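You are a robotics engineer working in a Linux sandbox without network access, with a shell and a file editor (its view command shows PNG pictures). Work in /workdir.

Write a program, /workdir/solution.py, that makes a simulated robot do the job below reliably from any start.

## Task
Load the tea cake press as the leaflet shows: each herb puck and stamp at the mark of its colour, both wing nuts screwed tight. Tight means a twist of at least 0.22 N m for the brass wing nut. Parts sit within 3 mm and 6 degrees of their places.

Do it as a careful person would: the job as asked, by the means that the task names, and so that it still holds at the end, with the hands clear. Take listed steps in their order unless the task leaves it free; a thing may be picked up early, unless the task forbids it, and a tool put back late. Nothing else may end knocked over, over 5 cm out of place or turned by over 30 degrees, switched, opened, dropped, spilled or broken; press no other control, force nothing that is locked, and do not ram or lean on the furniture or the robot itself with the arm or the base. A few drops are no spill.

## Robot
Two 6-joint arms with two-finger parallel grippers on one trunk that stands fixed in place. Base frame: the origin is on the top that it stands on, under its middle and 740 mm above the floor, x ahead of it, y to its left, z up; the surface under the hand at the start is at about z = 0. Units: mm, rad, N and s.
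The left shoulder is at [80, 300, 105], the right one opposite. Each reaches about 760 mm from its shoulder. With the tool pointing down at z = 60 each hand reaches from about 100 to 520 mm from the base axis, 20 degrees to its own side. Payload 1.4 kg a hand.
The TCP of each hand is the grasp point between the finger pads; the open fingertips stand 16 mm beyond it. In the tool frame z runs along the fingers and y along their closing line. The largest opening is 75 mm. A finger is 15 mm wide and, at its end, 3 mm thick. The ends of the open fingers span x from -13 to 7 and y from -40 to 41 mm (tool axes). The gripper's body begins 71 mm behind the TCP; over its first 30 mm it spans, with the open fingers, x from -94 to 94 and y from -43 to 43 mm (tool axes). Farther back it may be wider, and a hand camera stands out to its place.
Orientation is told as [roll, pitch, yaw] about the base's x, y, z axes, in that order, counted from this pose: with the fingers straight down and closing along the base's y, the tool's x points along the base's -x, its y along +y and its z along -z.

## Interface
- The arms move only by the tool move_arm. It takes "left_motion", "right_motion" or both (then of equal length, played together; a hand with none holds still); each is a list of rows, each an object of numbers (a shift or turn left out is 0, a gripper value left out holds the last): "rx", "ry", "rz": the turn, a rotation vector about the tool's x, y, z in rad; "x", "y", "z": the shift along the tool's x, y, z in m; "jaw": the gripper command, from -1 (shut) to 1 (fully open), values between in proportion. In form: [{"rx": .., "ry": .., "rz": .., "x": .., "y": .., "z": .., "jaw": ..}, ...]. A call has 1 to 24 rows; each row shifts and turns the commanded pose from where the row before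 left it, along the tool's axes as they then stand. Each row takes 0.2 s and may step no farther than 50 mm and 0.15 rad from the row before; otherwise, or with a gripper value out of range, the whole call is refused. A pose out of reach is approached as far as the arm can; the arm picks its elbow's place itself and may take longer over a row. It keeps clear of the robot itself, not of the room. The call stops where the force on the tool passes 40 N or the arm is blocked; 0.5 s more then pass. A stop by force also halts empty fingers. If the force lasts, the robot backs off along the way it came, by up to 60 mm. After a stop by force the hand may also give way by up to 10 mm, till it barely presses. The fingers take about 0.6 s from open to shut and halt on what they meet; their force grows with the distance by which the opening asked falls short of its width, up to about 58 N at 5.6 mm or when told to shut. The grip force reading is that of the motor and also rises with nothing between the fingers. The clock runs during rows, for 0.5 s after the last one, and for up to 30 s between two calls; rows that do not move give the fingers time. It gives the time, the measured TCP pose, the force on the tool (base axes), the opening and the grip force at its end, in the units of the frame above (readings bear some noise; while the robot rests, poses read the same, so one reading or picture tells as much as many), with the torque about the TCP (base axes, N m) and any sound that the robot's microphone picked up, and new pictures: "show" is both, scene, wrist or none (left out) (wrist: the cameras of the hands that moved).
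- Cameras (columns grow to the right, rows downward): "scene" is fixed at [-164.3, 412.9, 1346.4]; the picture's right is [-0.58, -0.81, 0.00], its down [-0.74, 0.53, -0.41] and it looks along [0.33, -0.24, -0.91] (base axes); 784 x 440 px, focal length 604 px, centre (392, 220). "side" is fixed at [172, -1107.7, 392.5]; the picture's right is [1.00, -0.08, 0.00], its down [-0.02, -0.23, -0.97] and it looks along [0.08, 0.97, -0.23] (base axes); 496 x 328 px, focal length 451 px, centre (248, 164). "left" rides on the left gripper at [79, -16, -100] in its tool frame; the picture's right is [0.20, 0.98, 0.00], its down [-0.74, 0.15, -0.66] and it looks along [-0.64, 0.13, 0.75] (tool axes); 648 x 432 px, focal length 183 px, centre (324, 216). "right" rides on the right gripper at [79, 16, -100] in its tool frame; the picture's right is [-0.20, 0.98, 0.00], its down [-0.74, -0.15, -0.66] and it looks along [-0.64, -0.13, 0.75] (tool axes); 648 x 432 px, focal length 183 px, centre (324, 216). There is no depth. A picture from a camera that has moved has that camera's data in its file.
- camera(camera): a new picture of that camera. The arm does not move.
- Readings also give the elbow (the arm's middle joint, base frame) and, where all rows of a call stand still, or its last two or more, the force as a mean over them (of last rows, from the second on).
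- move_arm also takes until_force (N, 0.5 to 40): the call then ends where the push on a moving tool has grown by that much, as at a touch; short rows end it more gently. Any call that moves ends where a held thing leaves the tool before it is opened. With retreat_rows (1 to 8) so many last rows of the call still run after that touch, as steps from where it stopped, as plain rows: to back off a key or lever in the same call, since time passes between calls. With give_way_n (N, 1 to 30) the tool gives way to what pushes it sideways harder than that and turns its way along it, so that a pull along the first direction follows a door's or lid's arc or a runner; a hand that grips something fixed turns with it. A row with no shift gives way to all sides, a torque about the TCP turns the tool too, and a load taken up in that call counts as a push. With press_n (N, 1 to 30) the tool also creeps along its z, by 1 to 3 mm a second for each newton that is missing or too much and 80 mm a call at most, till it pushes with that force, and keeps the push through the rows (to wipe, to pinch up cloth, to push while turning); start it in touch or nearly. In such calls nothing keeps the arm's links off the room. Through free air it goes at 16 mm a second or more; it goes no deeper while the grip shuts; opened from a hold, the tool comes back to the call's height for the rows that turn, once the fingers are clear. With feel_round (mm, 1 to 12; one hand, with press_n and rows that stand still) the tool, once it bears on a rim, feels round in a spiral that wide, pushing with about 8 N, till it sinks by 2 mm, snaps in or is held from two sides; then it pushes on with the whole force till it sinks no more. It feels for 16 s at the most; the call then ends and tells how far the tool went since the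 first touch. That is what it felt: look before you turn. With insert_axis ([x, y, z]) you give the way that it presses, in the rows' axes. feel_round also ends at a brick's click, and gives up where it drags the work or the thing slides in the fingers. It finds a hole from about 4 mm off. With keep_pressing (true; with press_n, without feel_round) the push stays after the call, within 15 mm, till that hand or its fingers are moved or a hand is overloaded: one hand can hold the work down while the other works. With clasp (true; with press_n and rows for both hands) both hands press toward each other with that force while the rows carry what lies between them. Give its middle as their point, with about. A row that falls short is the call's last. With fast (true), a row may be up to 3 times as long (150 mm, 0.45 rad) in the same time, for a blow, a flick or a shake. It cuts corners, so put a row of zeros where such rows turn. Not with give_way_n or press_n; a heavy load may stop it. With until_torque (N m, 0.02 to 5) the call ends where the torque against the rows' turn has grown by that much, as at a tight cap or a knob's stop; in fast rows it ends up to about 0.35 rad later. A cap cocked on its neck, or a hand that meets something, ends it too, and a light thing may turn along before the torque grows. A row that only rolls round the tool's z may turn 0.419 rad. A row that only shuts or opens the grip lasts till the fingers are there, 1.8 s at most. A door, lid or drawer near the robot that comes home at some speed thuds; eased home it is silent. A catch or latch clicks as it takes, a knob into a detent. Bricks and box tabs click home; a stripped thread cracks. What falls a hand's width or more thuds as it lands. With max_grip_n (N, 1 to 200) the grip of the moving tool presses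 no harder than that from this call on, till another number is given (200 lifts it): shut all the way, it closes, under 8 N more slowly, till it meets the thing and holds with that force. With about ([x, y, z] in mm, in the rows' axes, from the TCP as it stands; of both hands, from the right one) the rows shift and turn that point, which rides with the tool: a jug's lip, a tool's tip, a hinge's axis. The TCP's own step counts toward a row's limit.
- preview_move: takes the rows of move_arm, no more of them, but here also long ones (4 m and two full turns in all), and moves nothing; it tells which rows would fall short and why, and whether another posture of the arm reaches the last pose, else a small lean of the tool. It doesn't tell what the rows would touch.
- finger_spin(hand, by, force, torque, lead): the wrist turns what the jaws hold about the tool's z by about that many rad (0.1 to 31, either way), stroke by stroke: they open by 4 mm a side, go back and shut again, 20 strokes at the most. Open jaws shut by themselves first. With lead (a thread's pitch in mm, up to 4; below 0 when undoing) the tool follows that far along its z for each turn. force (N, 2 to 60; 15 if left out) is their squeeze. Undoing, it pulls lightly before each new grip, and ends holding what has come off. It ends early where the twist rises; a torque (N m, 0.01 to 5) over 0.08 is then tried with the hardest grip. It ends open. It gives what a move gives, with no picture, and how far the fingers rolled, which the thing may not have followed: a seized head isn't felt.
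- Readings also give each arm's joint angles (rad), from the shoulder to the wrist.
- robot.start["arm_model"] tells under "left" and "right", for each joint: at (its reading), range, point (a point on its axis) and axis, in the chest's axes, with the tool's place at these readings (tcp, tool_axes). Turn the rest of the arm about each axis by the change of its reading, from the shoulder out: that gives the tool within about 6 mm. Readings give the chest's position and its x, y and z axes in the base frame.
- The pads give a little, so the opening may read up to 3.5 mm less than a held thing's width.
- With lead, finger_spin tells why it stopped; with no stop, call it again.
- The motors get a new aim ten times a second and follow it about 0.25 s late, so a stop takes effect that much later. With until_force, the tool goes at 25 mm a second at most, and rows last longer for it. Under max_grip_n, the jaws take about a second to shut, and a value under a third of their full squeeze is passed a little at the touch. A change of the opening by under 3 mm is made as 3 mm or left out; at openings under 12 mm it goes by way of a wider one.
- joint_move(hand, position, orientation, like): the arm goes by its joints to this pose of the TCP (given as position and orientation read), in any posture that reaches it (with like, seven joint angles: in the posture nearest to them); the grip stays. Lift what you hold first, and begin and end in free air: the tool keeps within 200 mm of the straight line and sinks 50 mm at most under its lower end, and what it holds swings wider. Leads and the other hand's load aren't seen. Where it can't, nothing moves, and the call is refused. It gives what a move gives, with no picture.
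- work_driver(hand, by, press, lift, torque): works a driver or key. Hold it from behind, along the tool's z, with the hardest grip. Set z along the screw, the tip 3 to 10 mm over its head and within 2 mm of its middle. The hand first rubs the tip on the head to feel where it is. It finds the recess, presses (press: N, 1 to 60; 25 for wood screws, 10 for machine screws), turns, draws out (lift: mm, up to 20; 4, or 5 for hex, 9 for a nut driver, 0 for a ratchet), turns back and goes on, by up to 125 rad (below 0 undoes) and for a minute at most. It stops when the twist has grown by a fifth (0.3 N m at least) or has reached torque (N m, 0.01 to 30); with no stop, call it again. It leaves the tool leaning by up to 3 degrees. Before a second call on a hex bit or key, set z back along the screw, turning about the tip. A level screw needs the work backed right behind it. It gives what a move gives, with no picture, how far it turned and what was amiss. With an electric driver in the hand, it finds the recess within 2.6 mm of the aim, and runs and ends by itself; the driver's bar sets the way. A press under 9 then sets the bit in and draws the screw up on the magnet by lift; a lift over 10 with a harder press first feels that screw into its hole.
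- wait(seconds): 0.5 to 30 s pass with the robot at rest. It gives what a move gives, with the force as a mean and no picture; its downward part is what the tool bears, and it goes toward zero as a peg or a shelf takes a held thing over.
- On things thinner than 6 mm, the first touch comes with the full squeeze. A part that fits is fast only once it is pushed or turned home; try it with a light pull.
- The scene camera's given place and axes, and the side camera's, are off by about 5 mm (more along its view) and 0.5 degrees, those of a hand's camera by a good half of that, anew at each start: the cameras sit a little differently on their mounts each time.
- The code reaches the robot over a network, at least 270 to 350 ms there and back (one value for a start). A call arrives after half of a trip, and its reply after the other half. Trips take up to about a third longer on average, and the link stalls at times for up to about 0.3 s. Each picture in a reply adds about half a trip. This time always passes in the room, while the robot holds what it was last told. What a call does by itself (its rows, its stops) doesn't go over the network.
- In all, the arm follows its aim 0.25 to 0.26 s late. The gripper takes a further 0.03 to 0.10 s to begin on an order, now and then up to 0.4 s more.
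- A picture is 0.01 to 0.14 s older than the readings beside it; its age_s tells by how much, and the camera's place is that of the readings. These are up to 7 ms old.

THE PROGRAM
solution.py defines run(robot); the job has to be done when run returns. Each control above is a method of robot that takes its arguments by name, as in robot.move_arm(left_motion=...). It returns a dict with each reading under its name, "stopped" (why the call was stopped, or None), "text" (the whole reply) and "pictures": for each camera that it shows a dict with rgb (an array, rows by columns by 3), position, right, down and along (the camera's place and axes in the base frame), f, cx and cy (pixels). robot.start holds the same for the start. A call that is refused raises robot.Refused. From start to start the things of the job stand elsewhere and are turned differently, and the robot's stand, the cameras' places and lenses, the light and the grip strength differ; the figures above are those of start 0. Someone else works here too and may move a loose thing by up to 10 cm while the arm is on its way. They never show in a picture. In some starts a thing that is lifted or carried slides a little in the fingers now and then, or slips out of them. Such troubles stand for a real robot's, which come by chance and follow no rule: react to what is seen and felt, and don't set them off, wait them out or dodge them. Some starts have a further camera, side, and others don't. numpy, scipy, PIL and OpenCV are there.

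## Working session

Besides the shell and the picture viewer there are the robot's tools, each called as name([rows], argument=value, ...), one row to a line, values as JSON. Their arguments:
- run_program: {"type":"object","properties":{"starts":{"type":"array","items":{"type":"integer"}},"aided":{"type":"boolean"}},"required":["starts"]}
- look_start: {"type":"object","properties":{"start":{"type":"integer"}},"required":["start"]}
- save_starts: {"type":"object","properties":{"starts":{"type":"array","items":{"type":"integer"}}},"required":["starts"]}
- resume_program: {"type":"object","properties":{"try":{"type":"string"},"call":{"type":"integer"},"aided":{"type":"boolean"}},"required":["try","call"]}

Start 0 reads:
clock: 0.0
left_position: [397.0, 297.8, 131.0]
left_orientation: [-0.004, 0.005, 0.002]
left_wrist_force: [-0.3, 0.4, -0.7]
left_moment: [0.02, 0.01, -0.01]
left_finger_gap: 75.0
left_grasp_force: 0.0
left_joint angles: [0.005, 0.435, 0.0, 1.271, 1.442, 1.567, 0.007]
left_elbow: [190.8, 298.9, 343.9]
right_position: [399.5, -298.1, 130.5]
right_orientation: [0.003, -0.007, -0.002]
right_wrist_force: [-0.7, -0.3, -1.5]
right_moment: [0.02, 0.0, 0.02]
right_finger_gap: 75.0
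right_grasp_force: 0.1
right_joint angles: [0.003, 0.435, 0.0, 1.271, 1.429, 1.567, 0.005]
right_elbow: [191.2, -300.1, 344.9]
chest position: [0.1, 0.2, 105.1]
chest axes: [[1.0, 0.0, 0.0], [0.0, 1.0, 0.0], [0.0, 0.0, 1.0]]
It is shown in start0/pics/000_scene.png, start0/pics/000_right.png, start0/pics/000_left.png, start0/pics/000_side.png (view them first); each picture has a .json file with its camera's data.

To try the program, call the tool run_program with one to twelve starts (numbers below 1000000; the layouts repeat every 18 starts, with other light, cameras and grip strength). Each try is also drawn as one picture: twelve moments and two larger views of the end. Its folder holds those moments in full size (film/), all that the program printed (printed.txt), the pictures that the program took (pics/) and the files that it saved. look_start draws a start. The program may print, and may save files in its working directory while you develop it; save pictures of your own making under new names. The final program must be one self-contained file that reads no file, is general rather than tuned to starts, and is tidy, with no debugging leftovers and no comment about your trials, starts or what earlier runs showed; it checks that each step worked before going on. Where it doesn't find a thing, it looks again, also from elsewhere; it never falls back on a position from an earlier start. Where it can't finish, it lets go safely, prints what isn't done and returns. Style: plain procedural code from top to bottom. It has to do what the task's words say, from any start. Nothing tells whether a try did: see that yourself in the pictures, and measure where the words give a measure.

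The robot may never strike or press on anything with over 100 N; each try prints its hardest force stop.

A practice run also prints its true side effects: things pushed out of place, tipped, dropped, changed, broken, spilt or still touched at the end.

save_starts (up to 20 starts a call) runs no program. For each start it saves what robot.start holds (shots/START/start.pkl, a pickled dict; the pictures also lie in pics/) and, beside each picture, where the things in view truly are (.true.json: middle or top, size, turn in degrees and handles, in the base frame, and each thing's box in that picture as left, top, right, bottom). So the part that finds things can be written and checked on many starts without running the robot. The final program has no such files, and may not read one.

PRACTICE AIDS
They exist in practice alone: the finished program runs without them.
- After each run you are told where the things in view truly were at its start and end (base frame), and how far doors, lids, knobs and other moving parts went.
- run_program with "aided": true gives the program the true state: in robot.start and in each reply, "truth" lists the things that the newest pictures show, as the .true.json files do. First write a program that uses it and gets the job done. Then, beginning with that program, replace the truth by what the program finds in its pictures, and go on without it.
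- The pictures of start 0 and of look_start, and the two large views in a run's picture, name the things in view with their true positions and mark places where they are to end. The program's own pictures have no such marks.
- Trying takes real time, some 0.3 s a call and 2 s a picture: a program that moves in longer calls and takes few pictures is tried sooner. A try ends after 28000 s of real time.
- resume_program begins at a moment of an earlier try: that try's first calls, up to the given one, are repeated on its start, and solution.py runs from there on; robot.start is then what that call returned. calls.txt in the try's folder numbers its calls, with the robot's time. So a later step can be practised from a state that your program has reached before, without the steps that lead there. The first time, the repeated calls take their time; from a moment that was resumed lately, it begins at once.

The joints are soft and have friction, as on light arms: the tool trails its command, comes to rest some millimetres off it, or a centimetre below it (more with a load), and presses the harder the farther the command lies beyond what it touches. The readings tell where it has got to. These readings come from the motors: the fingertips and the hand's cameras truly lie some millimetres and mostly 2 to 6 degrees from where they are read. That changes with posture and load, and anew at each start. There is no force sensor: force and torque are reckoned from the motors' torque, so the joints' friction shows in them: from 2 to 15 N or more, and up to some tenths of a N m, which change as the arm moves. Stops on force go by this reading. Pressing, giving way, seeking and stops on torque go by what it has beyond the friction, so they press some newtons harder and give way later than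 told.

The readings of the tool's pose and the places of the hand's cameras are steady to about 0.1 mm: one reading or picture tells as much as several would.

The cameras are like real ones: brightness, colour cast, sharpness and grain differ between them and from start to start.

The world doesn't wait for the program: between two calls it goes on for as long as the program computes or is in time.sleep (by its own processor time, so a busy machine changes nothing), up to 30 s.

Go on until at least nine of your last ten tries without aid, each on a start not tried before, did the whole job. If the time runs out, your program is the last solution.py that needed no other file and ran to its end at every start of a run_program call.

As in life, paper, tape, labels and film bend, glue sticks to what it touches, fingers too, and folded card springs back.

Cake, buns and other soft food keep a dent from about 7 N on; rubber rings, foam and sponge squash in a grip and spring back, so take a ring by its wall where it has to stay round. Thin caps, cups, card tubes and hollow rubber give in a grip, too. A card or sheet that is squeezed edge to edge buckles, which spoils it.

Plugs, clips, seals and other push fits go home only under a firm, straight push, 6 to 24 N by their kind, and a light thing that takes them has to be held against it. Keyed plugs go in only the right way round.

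```bash
cd /workdir; ls -laR . | head -50; cat start0/pics/*.json; nproc; free -g; python3 -V
```

```text
.:
total 16
drwxr-xr-x  4 agent agent 4096 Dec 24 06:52 .
drwxr-xr-x 22 root  root  4096 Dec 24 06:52 ..
drwxr-xr-x  2 agent agent 4096 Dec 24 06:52 pics
drwxr-xr-x  3 agent agent 4096 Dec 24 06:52 start0

./pics:
total 8
drwxr-xr-x 2 agent agent 4096 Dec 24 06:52 .
drwxr-xr-x 4 agent agent 4096 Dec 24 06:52 ..

./start0:
total 12
drwxr-xr-x 3 agent agent 4096 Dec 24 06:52 .
drwxr-xr-x 4 agent agent 4096 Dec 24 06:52 ..
drwxr-xr-x 2 agent agent 4096 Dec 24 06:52 pics

./start0/pics:
total 1548
drwxr-xr-x 2 agent agent   4096 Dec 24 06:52 .
drwxr-xr-x 3 agent agent   4096 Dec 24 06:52 ..
-rw-r--r-- 1 agent agent    196 Jan  1  1970 000_left.json
-rw-r--r-- 1 agent agent 422798 Jan  1  1970 000_left.png
-rw-r--r-- 1 agent agent    196 Jan  1  1970 000_right.json
-rw-r--r-- 1 agent agent 367073 Jan  1  1970 000_right.png
-rw-r--r-- 1 agent agent    195 Jan  1  1970 000_scene.json
-rw-r--r-- 1 agent agent 512920 Jan  1  1970 000_scene.png
-rw-r--r-- 1 agent agent    197 Jan  1  1970 000_side.json
-rw-r--r-- 1 agent agent 249625 Jan  1  1970 000_side.png
{"position": [318.0, 280.3, 231.5], "right": [-0.2048, 0.9788, -0.0015], "down": [0.7422, 0.1564, 0.6517], "along": [0.6382, 0.1324, -0.7585], "f": 183.2, "cx": 324.0, "cy": 216.0, "age_s": 0.025}{"position": [321.1, -281.4, 228.2], "right": [0.2045, 0.9789, 0.0043], "down": [0.7341, -0.1563, 0.6608], "along": [0.6476, -0.132, -0.7505], "f": 183.2, "cx": 324.0, "cy": 216.0, "age_s": 0.039}{"position": [-164.3, 412.9, 1346.4], "right": [-0.5825, -0.8129, 0.0], "down": [-0.7425, 0.532, -0.407], "along": [0.3308, -0.2371, -0.9134], "f": 604.4, "cx": 392.0, "cy": 220.0, "age_s": 0.05}{"position": [172.0, -1107.7, 392.5], "right":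 [0.9967, -0.0817, 0.0], "down": [-0.0189, -0.2308, -0.9728], "along": [0.0795, 0.9696, -0.2316], "f": 450.6, "cx": 248.0, "cy": 164.0, "age_s": 0.049}2
               total        used        free      shared  buff/cache   available
Mem:               3           0           3           0           0           3
Swap:              0           0           0
Python 3.13.15
```

View /workdir/start0/pics/000_scene.png

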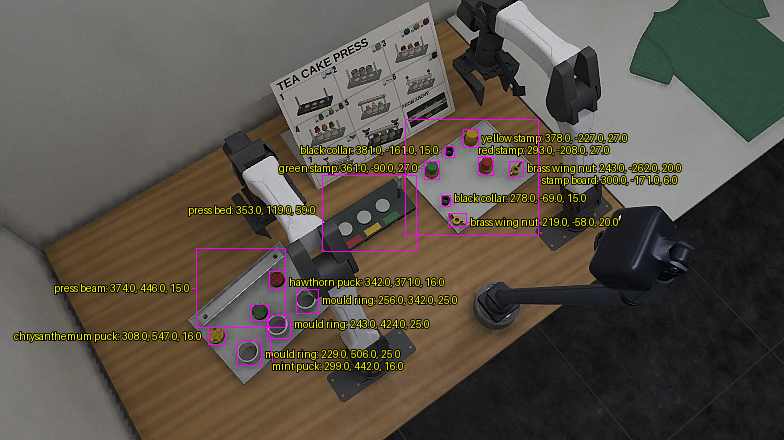

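View /workdir/start0/pics/000_right.png

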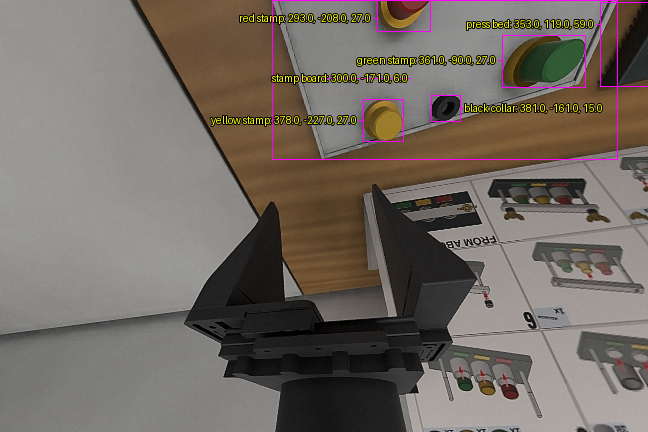

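View /workdir/start0/pics/000_left.png

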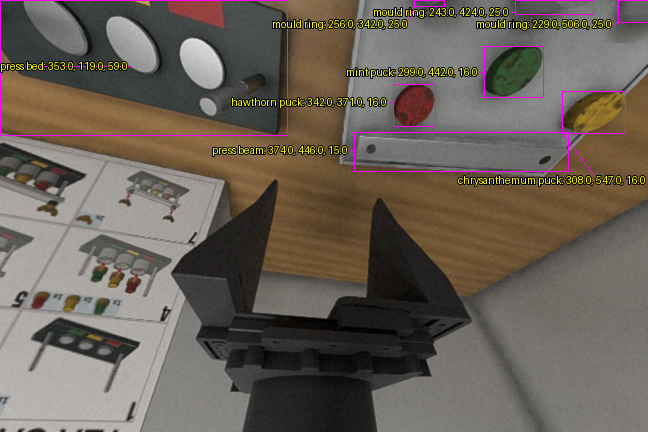

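View /workdir/start0/pics/000_side.png

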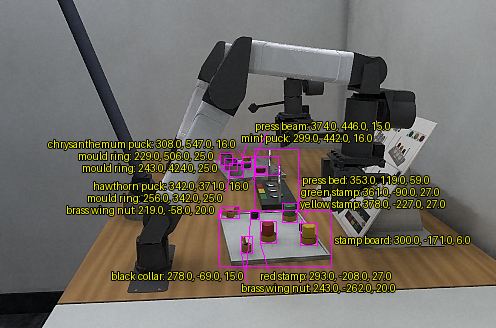

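save_starts(starts=[0,1,2,3,4,5,6,7,8,9,10,11,12,13,14,15,16,17])

```text
shots/0: start.pkl, pics/000_scene.true.json, pics/000_right.true.json, pics/000_left.true.json, pics/000_side.true.json
shots/1: start.pkl, pics/000_scene.true.json, pics/000_right.true.json, pics/000_left.true.json, pics/000_side.true.json
shots/2: start.pkl, pics/000_scene.true.json, pics/000_right.true.json, pics/000_left.true.json, pics/000_side.true.json
shots/3: start.pkl, pics/000_scene.true.json, pics/000_right.true.json, pics/000_left.true.json, pics/000_side.true.json
shots/4: start.pkl, pics/000_scene.true.json, pics/000_right.true.json, pics/000_left.true.json, pics/000_side.true.json
shots/5: start.pkl, pics/000_scene.true.json, pics/000_right.true.json, pics/000_left.true.json, pics/000_side.true.json
shots/6: start.pkl, pics/000_scene.true.json, pics/000_right.true.json, pics/000_left.true.json, pics/000_side.true.json
shots/7: start.pkl, pics/000_scene.true.json, pics/000_right.true.json, pics/000_left.true.json, pics/000_side.true.json
shots/8: start.pkl, pics/000_scene.true.json, pics/000_right.true.json, pics/000_left.true.json, pics/000_side.true.json
shots/9: start.pkl, pics/000_scene.true.json, pics/000_right.true.json, pics/000_left.true.json, pics/000_side.true.json
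shots/10: start.pkl, pics/000_scene.true.json, pics/000_right.true.json, pics/000_left.true.json, pics/000_side.true.json
shots/11: start.pkl, pics/000_scene.true.json, pics/000_right.true.json, pics/000_left.true.json, pics/000_side.true.json
shots/12: start.pkl, pics/000_scene.true.json, pics/000_right.true.json, pics/000_left.true.json, pics/000_side.true.json
shots/13: start.pkl, pics/000_scene.true.json, pics/000_right.true.json, pics/000_left.true.json, pics/000_side.true.json
shots/14: start.pkl, pics/000_scene.true.json, pics/000_right.true.json, pics/000_left.true.json, pics/000_side.true.json
shots/15: start.pkl, pics/000_scene.true.json, pics/000_right.true.json, pics/000_left.true.json, pics/000_side.true.json
shots/16: start.pkl, pics/000_scene.true.json, pics/000_right.true.json, pics/000_left.true.json, pics/000_side.true.json
shots/17: start.pkl, pics/000_scene.true.json, pics/000_right.true.json, pics/000_left.true.json, pics/000_side.true.json
```

```bash
cd /workdir; ls -R shots/0; cat shots/0/pics/000_scene.true.json; echo; cat shots/0/pics/000_left.true.json; python3 -c "
import pickle
d=pickle.load(open('shots/0/start.pkl','rb'))
for k,v in d.items():
    if k=='pictures':
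        for c,p in v.items(): print(c,{a:(b.shape if hasattr(b,'shape') and len(b.shape)>1 else b) for a,b in p.items()})
    else: print(k,repr(v))
"; pip list 2>/dev/null
```

```text
shots/0:
pics
start.pkl

shots/0/pics:
000_left.json
000_left.png
000_left.true.json
000_right.json
000_right.png
000_right.true.json
000_scene.json
000_scene.png
000_scene.true.json
000_side.json
000_side.png
000_side.true.json
{"time_s": 0.0, "things": [{"name": "press bed", "centre": [353.0, 119.0, 59.0], "size": [240.0, 96.0, 119.0], "yaw": -90.0, "tilt": 0, "foot_top_z": [0.0, 119.0], "box": [322, 175, 416, 251]}, {"name": "mould ring", "centre": [229.0, 506.0, 25.0], "size": [44.0, 44.0, 34.0], "yaw": -81.0, "tilt": 0, "foot_top_z": [8.0, 42.0], "box": [237, 341, 261, 365]}, {"name": "hawthorn puck", "centre": [342.0, 371.0, 16.0], "size": [35.0, 35.0, 16.0], "yaw": -169.0, "tilt": 0, "foot_top_z": [8.0, 24.0], "box": [269, 271, 285, 288]}, {"name": "red stamp", "centre": [293.0, -208.0, 27.0], "size": [36.0, 36.0, 38.0], "yaw": -10.0, "tilt": 0, "foot_top_z": [8.0, 46.0], "box": [478, 157, 493, 175]}, {"name": "mould ring", "centre": [243.0, 424.0, 25.0], "size": [44.0, 44.0, 34.0], "yaw": -81.0, "tilt": 0, "foot_top_z": [8.0, 42.0], "box": [267, 315, 290, 338]}, {"name": "chrysanthemum puck", "centre": [308.0, 547.0, 16.0], "size": [35.0, 35.0, 16.0], "yaw": 18.0, "tilt": 0, "foot_top_z": [8.0, 24.0], "box": [208, 327, 225, 344]}, {"name": "yellow stamp", "centre": [378.0, -227.0, 27.0], "size": [36.0, 36.0, 38.0], "yaw": 128.0, "tilt": 0, "foot_top_z": [8.0, 46.0], "box": [463, 129, 478, 147]}, {"name": "mould ring", "centre": [256.0, 342.0, 25.0], "size": [44.0, 44.0, 34.0], "yaw": -81.0, "tilt": 0, "foot_top_z": [8.0, 42.0], "box": [296, 289, 318, 313]}, {"name": "mint puck", "centre":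 [299.0, 442.0, 16.0], "size": [35.0, 35.0, 16.0], "yaw": 111.0, "tilt": 0, "foot_top_z": [8.0, 24.0], "box": [251, 304, 268, 320]}, {"name": "green stamp", "centre": [361.0, -90.0, 27.0], "size": [36.0, 36.0, 38.0], "yaw": -62.0, "tilt": 0, "foot_top_z": [8.0, 46.0], "box": [424, 161, 439, 179]}, {"name": "press beam", "centre": [374.0, 446.0, 15.0], "size": [236.0, 28.0, 14.0], "yaw": -81.0, "tilt": 0, "foot_top_z": [8.0, 22.0], "box": [196, 248, 285, 327]}, {"name": "black collar", "centre": [381.0, -161.0, 15.0], "size": [21.0, 21.0, 14.0], "yaw": 104.0, "tilt": 0, "foot_top_z": [8.0, 22.0], "box": [445, 146, 454, 157]}, {"name": "black collar", "centre": [278.0, -69.0, 15.0], "size": [21.0, 21.0, 14.0], "yaw": -57.0, "tilt": 0, "foot_top_z": [8.0, 22.0], "box": [441, 195, 450, 206]}, {"name": "brass wing nut", "centre": [219.0, -58.0, 20.0], "size": [48.0, 19.0, 24.0], "yaw": -159.0, "tilt": 0, "foot_top_z": [8.0, 32.0], "box": [448, 213, 466, 226]}, {"name": "brass wing nut", "centre": [243.0, -262.0, 20.0], "size": [48.0, 19.0, 24.0], "yaw": 103.0, "tilt": 0, "foot_top_z": [8.0, 32.0], "box": [509, 161, 523, 176]}, {"name": "stamp board", "centre": [300.0, -171.0, 6.0], "size": [270.0, 200.0, 11.0], "yaw": -86.0, "tilt": 0, "foot_top_z": [0.0, 11.0], "box": [405, 119, 538, 235]}]}
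{"time_s": 0.0, "things": [{"name": "press bed", "centre": [353.0, 119.0, 59.0], "size": [240.0, 96.0, 119.0], "yaw": -90.0, "tilt": 0, "foot_top_z": [0.0, 119.0], "box": [0, 0, 287, 135]}, {"name": "mould ring", "centre": [229.0, 506.0, 25.0], "size": [44.0, 44.0, 34.0], "yaw": -81.0, "tilt": 0, "foot_top_z": [8.0, 42.0], "box": [618, 0, 648, 22]}, {"name": "hawthorn puck", "centre": [342.0, 371.0, 16.0], "size": [35.0, 35.0, 16.0], "yaw": -169.0, "tilt": 0, "foot_top_z": [8.0, 24.0], "box": [393, 84, 435, 126]}, {"name": "red stamp", "centre": [293.0, -208.0, 27.0], "size": [36.0, 36.0, 38.0], "yaw": -10.0, "tilt": 0, "foot_top_z": [8.0, 46.0]}, {"name": "mould ring", "centre": [243.0, 424.0, 25.0], "size": [44.0, 44.0, 34.0], "yaw": -81.0, "tilt": 0, "foot_top_z": [8.0, 42.0], "box": [515, 0, 593, 14]}, {"name": "chrysanthemum puck", "centre": [308.0, 547.0, 16.0], "size": [35.0, 35.0, 16.0], "yaw": 18.0, "tilt": 0, "foot_top_z": [8.0, 24.0], "box": [562, 91, 625, 133]}, {"name": "yellow stamp", "centre": [378.0, -227.0, 27.0], "size": [36.0, 36.0, 38.0], "yaw": 128.0, "tilt": 0, "foot_top_z": [8.0, 46.0]}, {"name": "mould ring", "centre": [256.0, 342.0, 25.0], "size": [44.0, 44.0, 34.0], "yaw": -81.0, "tilt": 0, "foot_top_z": [8.0, 42.0], "box": [414, 0, 444, 6]}, {"name": "mint puck", "centre": [299.0, 442.0, 16.0], "size": [35.0, 35.0, 16.0], "yaw": 111.0, "tilt": 0, "foot_top_z": [8.0, 24.0], "box": [484, 46, 543, 97]}, {"name": "green stamp", "centre": [361.0, -90.0, 27.0], "size": [36.0, 36.0, 38.0], "yaw": -62.0, "tilt": 0, "foot_top_z": [8.0, 46.0]}, {"name": "press beam", "centre": [374.0, 446.0, 15.0], "size": [236.0, 28.0, 14.0], "yaw": -81.0, "tilt": 0, "foot_top_z": [8.0, 22.0], "box": [354, 132, 568, 171]}, {"name": "black collar", "centre": [381.0, -161.0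, 15.0], "size": [21.0, 21.0, 14.0], "yaw": 104.0, "tilt": 0, "foot_top_z": [8.0, 22.0]}, {"name": "black collar", "centre": [278.0, -69.0, 15.0], "size": [21.0, 21.0, 14.0], "yaw": -57.0, "tilt": 0, "foot_top_z": [8.0, 22.0]}, {"name": "brass wing nut", "centre": [219.0, -58.0, 20.0], "size": [48.0, 19.0, 24.0], "yaw": -159.0, "tilt": 0, "foot_top_z": [8.0, 32.0]}, {"name": "brass wing nut", "centre": [243.0, -262.0, 20.0], "size": [48.0, 19.0, 24.0], "yaw": 103.0, "tilt": 0, "foot_top_z": [8.0, 32.0]}, {"name": "stamp board", "centre": [300.0, -171.0, 6.0], "size": [270.0, 200.0, 11.0], "yaw": -86.0, "tilt": 0, "foot_top_z": [0.0, 11.0]}]}stopped None
text 'clock: 0.0\nleft_position: [397.0, 297.8, 131.0]\nleft_orientation: [-0.004, 0.005, 0.002]\nleft_wrist_force: [-0.3, 0.4, -0.7]\nleft_moment: [0.02, 0.01, -0.01]\nleft_finger_gap: 75.0\nleft_grasp_force: 0.0\nleft_joint angles: [0.005, 0.435, 0.0, 1.271, 1.442, 1.567, 0.007]\nleft_elbow: [190.8, 298.9, 343.9]\nright_position: [399.5, -298.1, 130.5]\nright_orientation: [0.003, -0.007, -0.002]\nright_wrist_force: [-0.7, -0.3, -1.5]\nright_moment: [0.02, 0.0, 0.02]\nright_finger_gap: 75.0\nright_grasp_force: 0.1\nright_joint angles: [0.003, 0.435, 0.0, 1.271, 1.429, 1.567, 0.005]\nright_elbow: [191.2, -300.1, 344.9]\nchest position: [0.1, 0.2, 105.1]\nchest axes: [[1.0, 0.0, 0.0], [0.0, 1.0, 0.0], [0.0, 0.0, 1.0]]'
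clock 0.0
left_position [397.0, 297.8, 131.0]
left_orientation [-0.004, 0.005, 0.002]
left_wrist_force [-0.3, 0.4, -0.7]
left_moment [0.02, 0.01, -0.01]
left_finger_gap 75.0
left_grasp_force 0.0
left_joint angles [0.005, 0.435, 0.0, 1.271, 1.442, 1.567, 0.007]
left_elbow [190.8, 298.9, 343.9]
right_position [399.5, -298.1, 130.5]
right_orientation [0.003, -0.007, -0.002]
right_wrist_force [-0.7, -0.3, -1.5]
right_moment [0.02, 0.0, 0.02]
right_finger_gap 75.0
right_grasp_force 0.1
right_joint angles [0.003, 0.435, 0.0, 1.271, 1.429, 1.567, 0.005]
right_elbow [191.2, -300.1, 344.9]
chest position [0.1, 0.2, 105.1]
chest axes [[1.0, 0.0, 0.0], [0.0, 1.0, 0.0], [0.0, 0.0, 1.0]]
scene {'position': array([-164.3,  412.9, 1346.4]), 'right': array([-0.5825, -0.8129,  0.    ]), 'down': array([-0.7425,  0.532 , -0.407 ]), 'along': array([ 0.3308, -0.2371, -0.9134]), 'f': 604.4, 'cx': 392.0, 'cy': 220.0, 'age_s': 0.05, 'rgb': (440, 784, 3)}
right {'position': array([ 321.1, -281.4,  228.2]), 'right': array([0.2045, 0.9789, 0.0043]), 'down': array([ 0.7341, -0.1563,  0.6608]), 'along': array([ 0.6476, -0.132 , -0.7505]), 'f': 183.2, 'cx': 324.0, 'cy': 216.0, 'age_s': 0.039, 'rgb': (432, 648, 3)}
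left {'position': array([318. , 280.3, 231.5]), 'right': array([-0.2048,  0.9788, -0.0015]), 'down': array([0.7422, 0.1564, 0.6517]), 'along': array([ 0.6382,  0.1324, -0.7585]), 'f': 183.2, 'cx': 324.0, 'cy': 216.0, 'age_s': 0.025, 'rgb': (432, 648, 3)}
side {'position': array([  172. , -1107.7,   392.5]), 'right': array([ 0.9967, -0.0817,  0.    ]), 'down': array([-0.0189, -0.2308, -0.9728]), 'along': array([ 0.0795,  0.9696, -0.2316]), 'f': 450.6, 'cx': 248.0, 'cy': 164.0, 'age_s': 0.049, 'rgb': (328, 496, 3)}
arm_model {'left': {'at': [0.00436, 0.43511, 0.0, 1.2699, 1.44147, 1.56783, 0.00628], 'range': [[-2.58309, 3.01942], [-1.53589, 2.05949], [0.0, 0.0], [0.03491, 3.05433], [-1.53589, 1.53589], [0.03491, 3.10669], [-2.05949, 2.05949]], 'point': [[60.0, 300.0, -40.9], [80.0, 299.9, 0.0], [80.0, 299.9, 0.0], [191.3, 299.4, 239.4], [442.1, 298.3, 266.1], [481.2, 298.2, 191.9], [441.5, 298.2, 156.8]], 'axis': [[0.0, 0.0, -1.0], [0.0044, 1.0, 0.0], [0.0, 0.0, 0.0], [0.0044, 1.0, 0.0], [0.0044, 1.0, 0.0], [1.0, -0.0044, -0.005], [0.005, 0.003, 1.0]], 'slides': [False, False, False, False, False, False, False], 'tcp': [396.9, 297.8, 26.0], 'tool_axes': [[-1.0, -0.0018, 0.005], [-0.0019, 1.0, -0.003], [-0.005, -0.003, -1.0]]}, 'right': {'at': [0.00349, 0.43406, 0.0, 1.2713, 1.42873, 1.56783, 0.00489], 'range': [[-2.58309, 3.01942], [-1.53589, 2.05949], [0.0, 0.0], [0.03491, 3.05433], [-1.53589, 1.53589], [0.03491, 3.10669], [-2.05949, 2.05949]], 'point': [[60.0, -300.0, -40.9], [80.0, -299.9, 0.0], [80.0, -299.9, 0.0], [191.0, -299.5, 239.6], [441.9, -298.6, 266.1], [481.9, -298.5, 192.4], [442.7, -298.6, 156.8]], 'axis': [[0.0, 0.0, 1.0], [-0.0035, 1.0, 0.0], [0.0, 0.0, 0.0], [-0.0035, 1.0, 0.0], [-0.0035, 1.0, 0.0], [-1.0, -0.0035, -0.0074], [0.0074, 0.003, -1.0]], 'slides':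 [False, False, False, False, False, False, False], 'tcp': [399.7, -298.1, 25.5], 'tool_axes': [[-1.0, 0.0015, -0.0074], [0.0014, 1.0, 0.003], [0.0074, 0.003, -1.0]]}}
```

```bash
cd /workdir; mkdir -p v; python3 -c "
import cv2, scipy, numpy, PIL; print(cv2.__version__, scipy.__version__, numpy.__version__, PIL.__version__)
import numpy as np
ims=[cv2.imread(f'shots/{i}/pics/000_scene.png') for i in range(18)]
print([i.shape for i in ims])
for k in range(3):
    rows=[np.hstack([cv2.resize(ims[k*6+r*2+c],(784,440)) for c in range(2)]) for r in range(3)]
    cv2.imwrite(f'v/scenes{k}.png',np.vstack(rows))
cv2.imwrite('v/leaf.png',cv2.resize(ims[0][0:200,260:470],None,fx=5,fy=5,interpolation=cv2.INTER_CUBIC))
"; python3 -c "import matplotlib" ; python3 -c "import mujoco"; python3 -c "import numba"; which gcc
```

```text
4.12.0 1.16.1 2.3.5 12.3.0
[(440, 784, 3), (440, 784, 3), (440, 784, 3), (440, 784, 3), (440, 784, 3), (440, 784, 3), (440, 784, 3), (440, 784, 3), (440, 784, 3), (440, 784, 3), (440, 784, 3), (440, 784, 3), (440, 784, 3), (440, 784, 3), (440, 784, 3), (440, 784, 3), (440, 784, 3), (440, 784, 3)]Traceback (most recent call last):
  File "<string>", line 1, in <module>
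    import matplotlib
ModuleNotFoundError: No module named 'matplotlib'
Traceback (most recent call last):
  File "<string>", line 1, in <module>
    import numba
ModuleNotFoundError: No module named 'numba'
which: no gcc in (/usr/local/sbin:/usr/local/bin:/usr/sbin:/usr/bin:/sbin:/bin)
```

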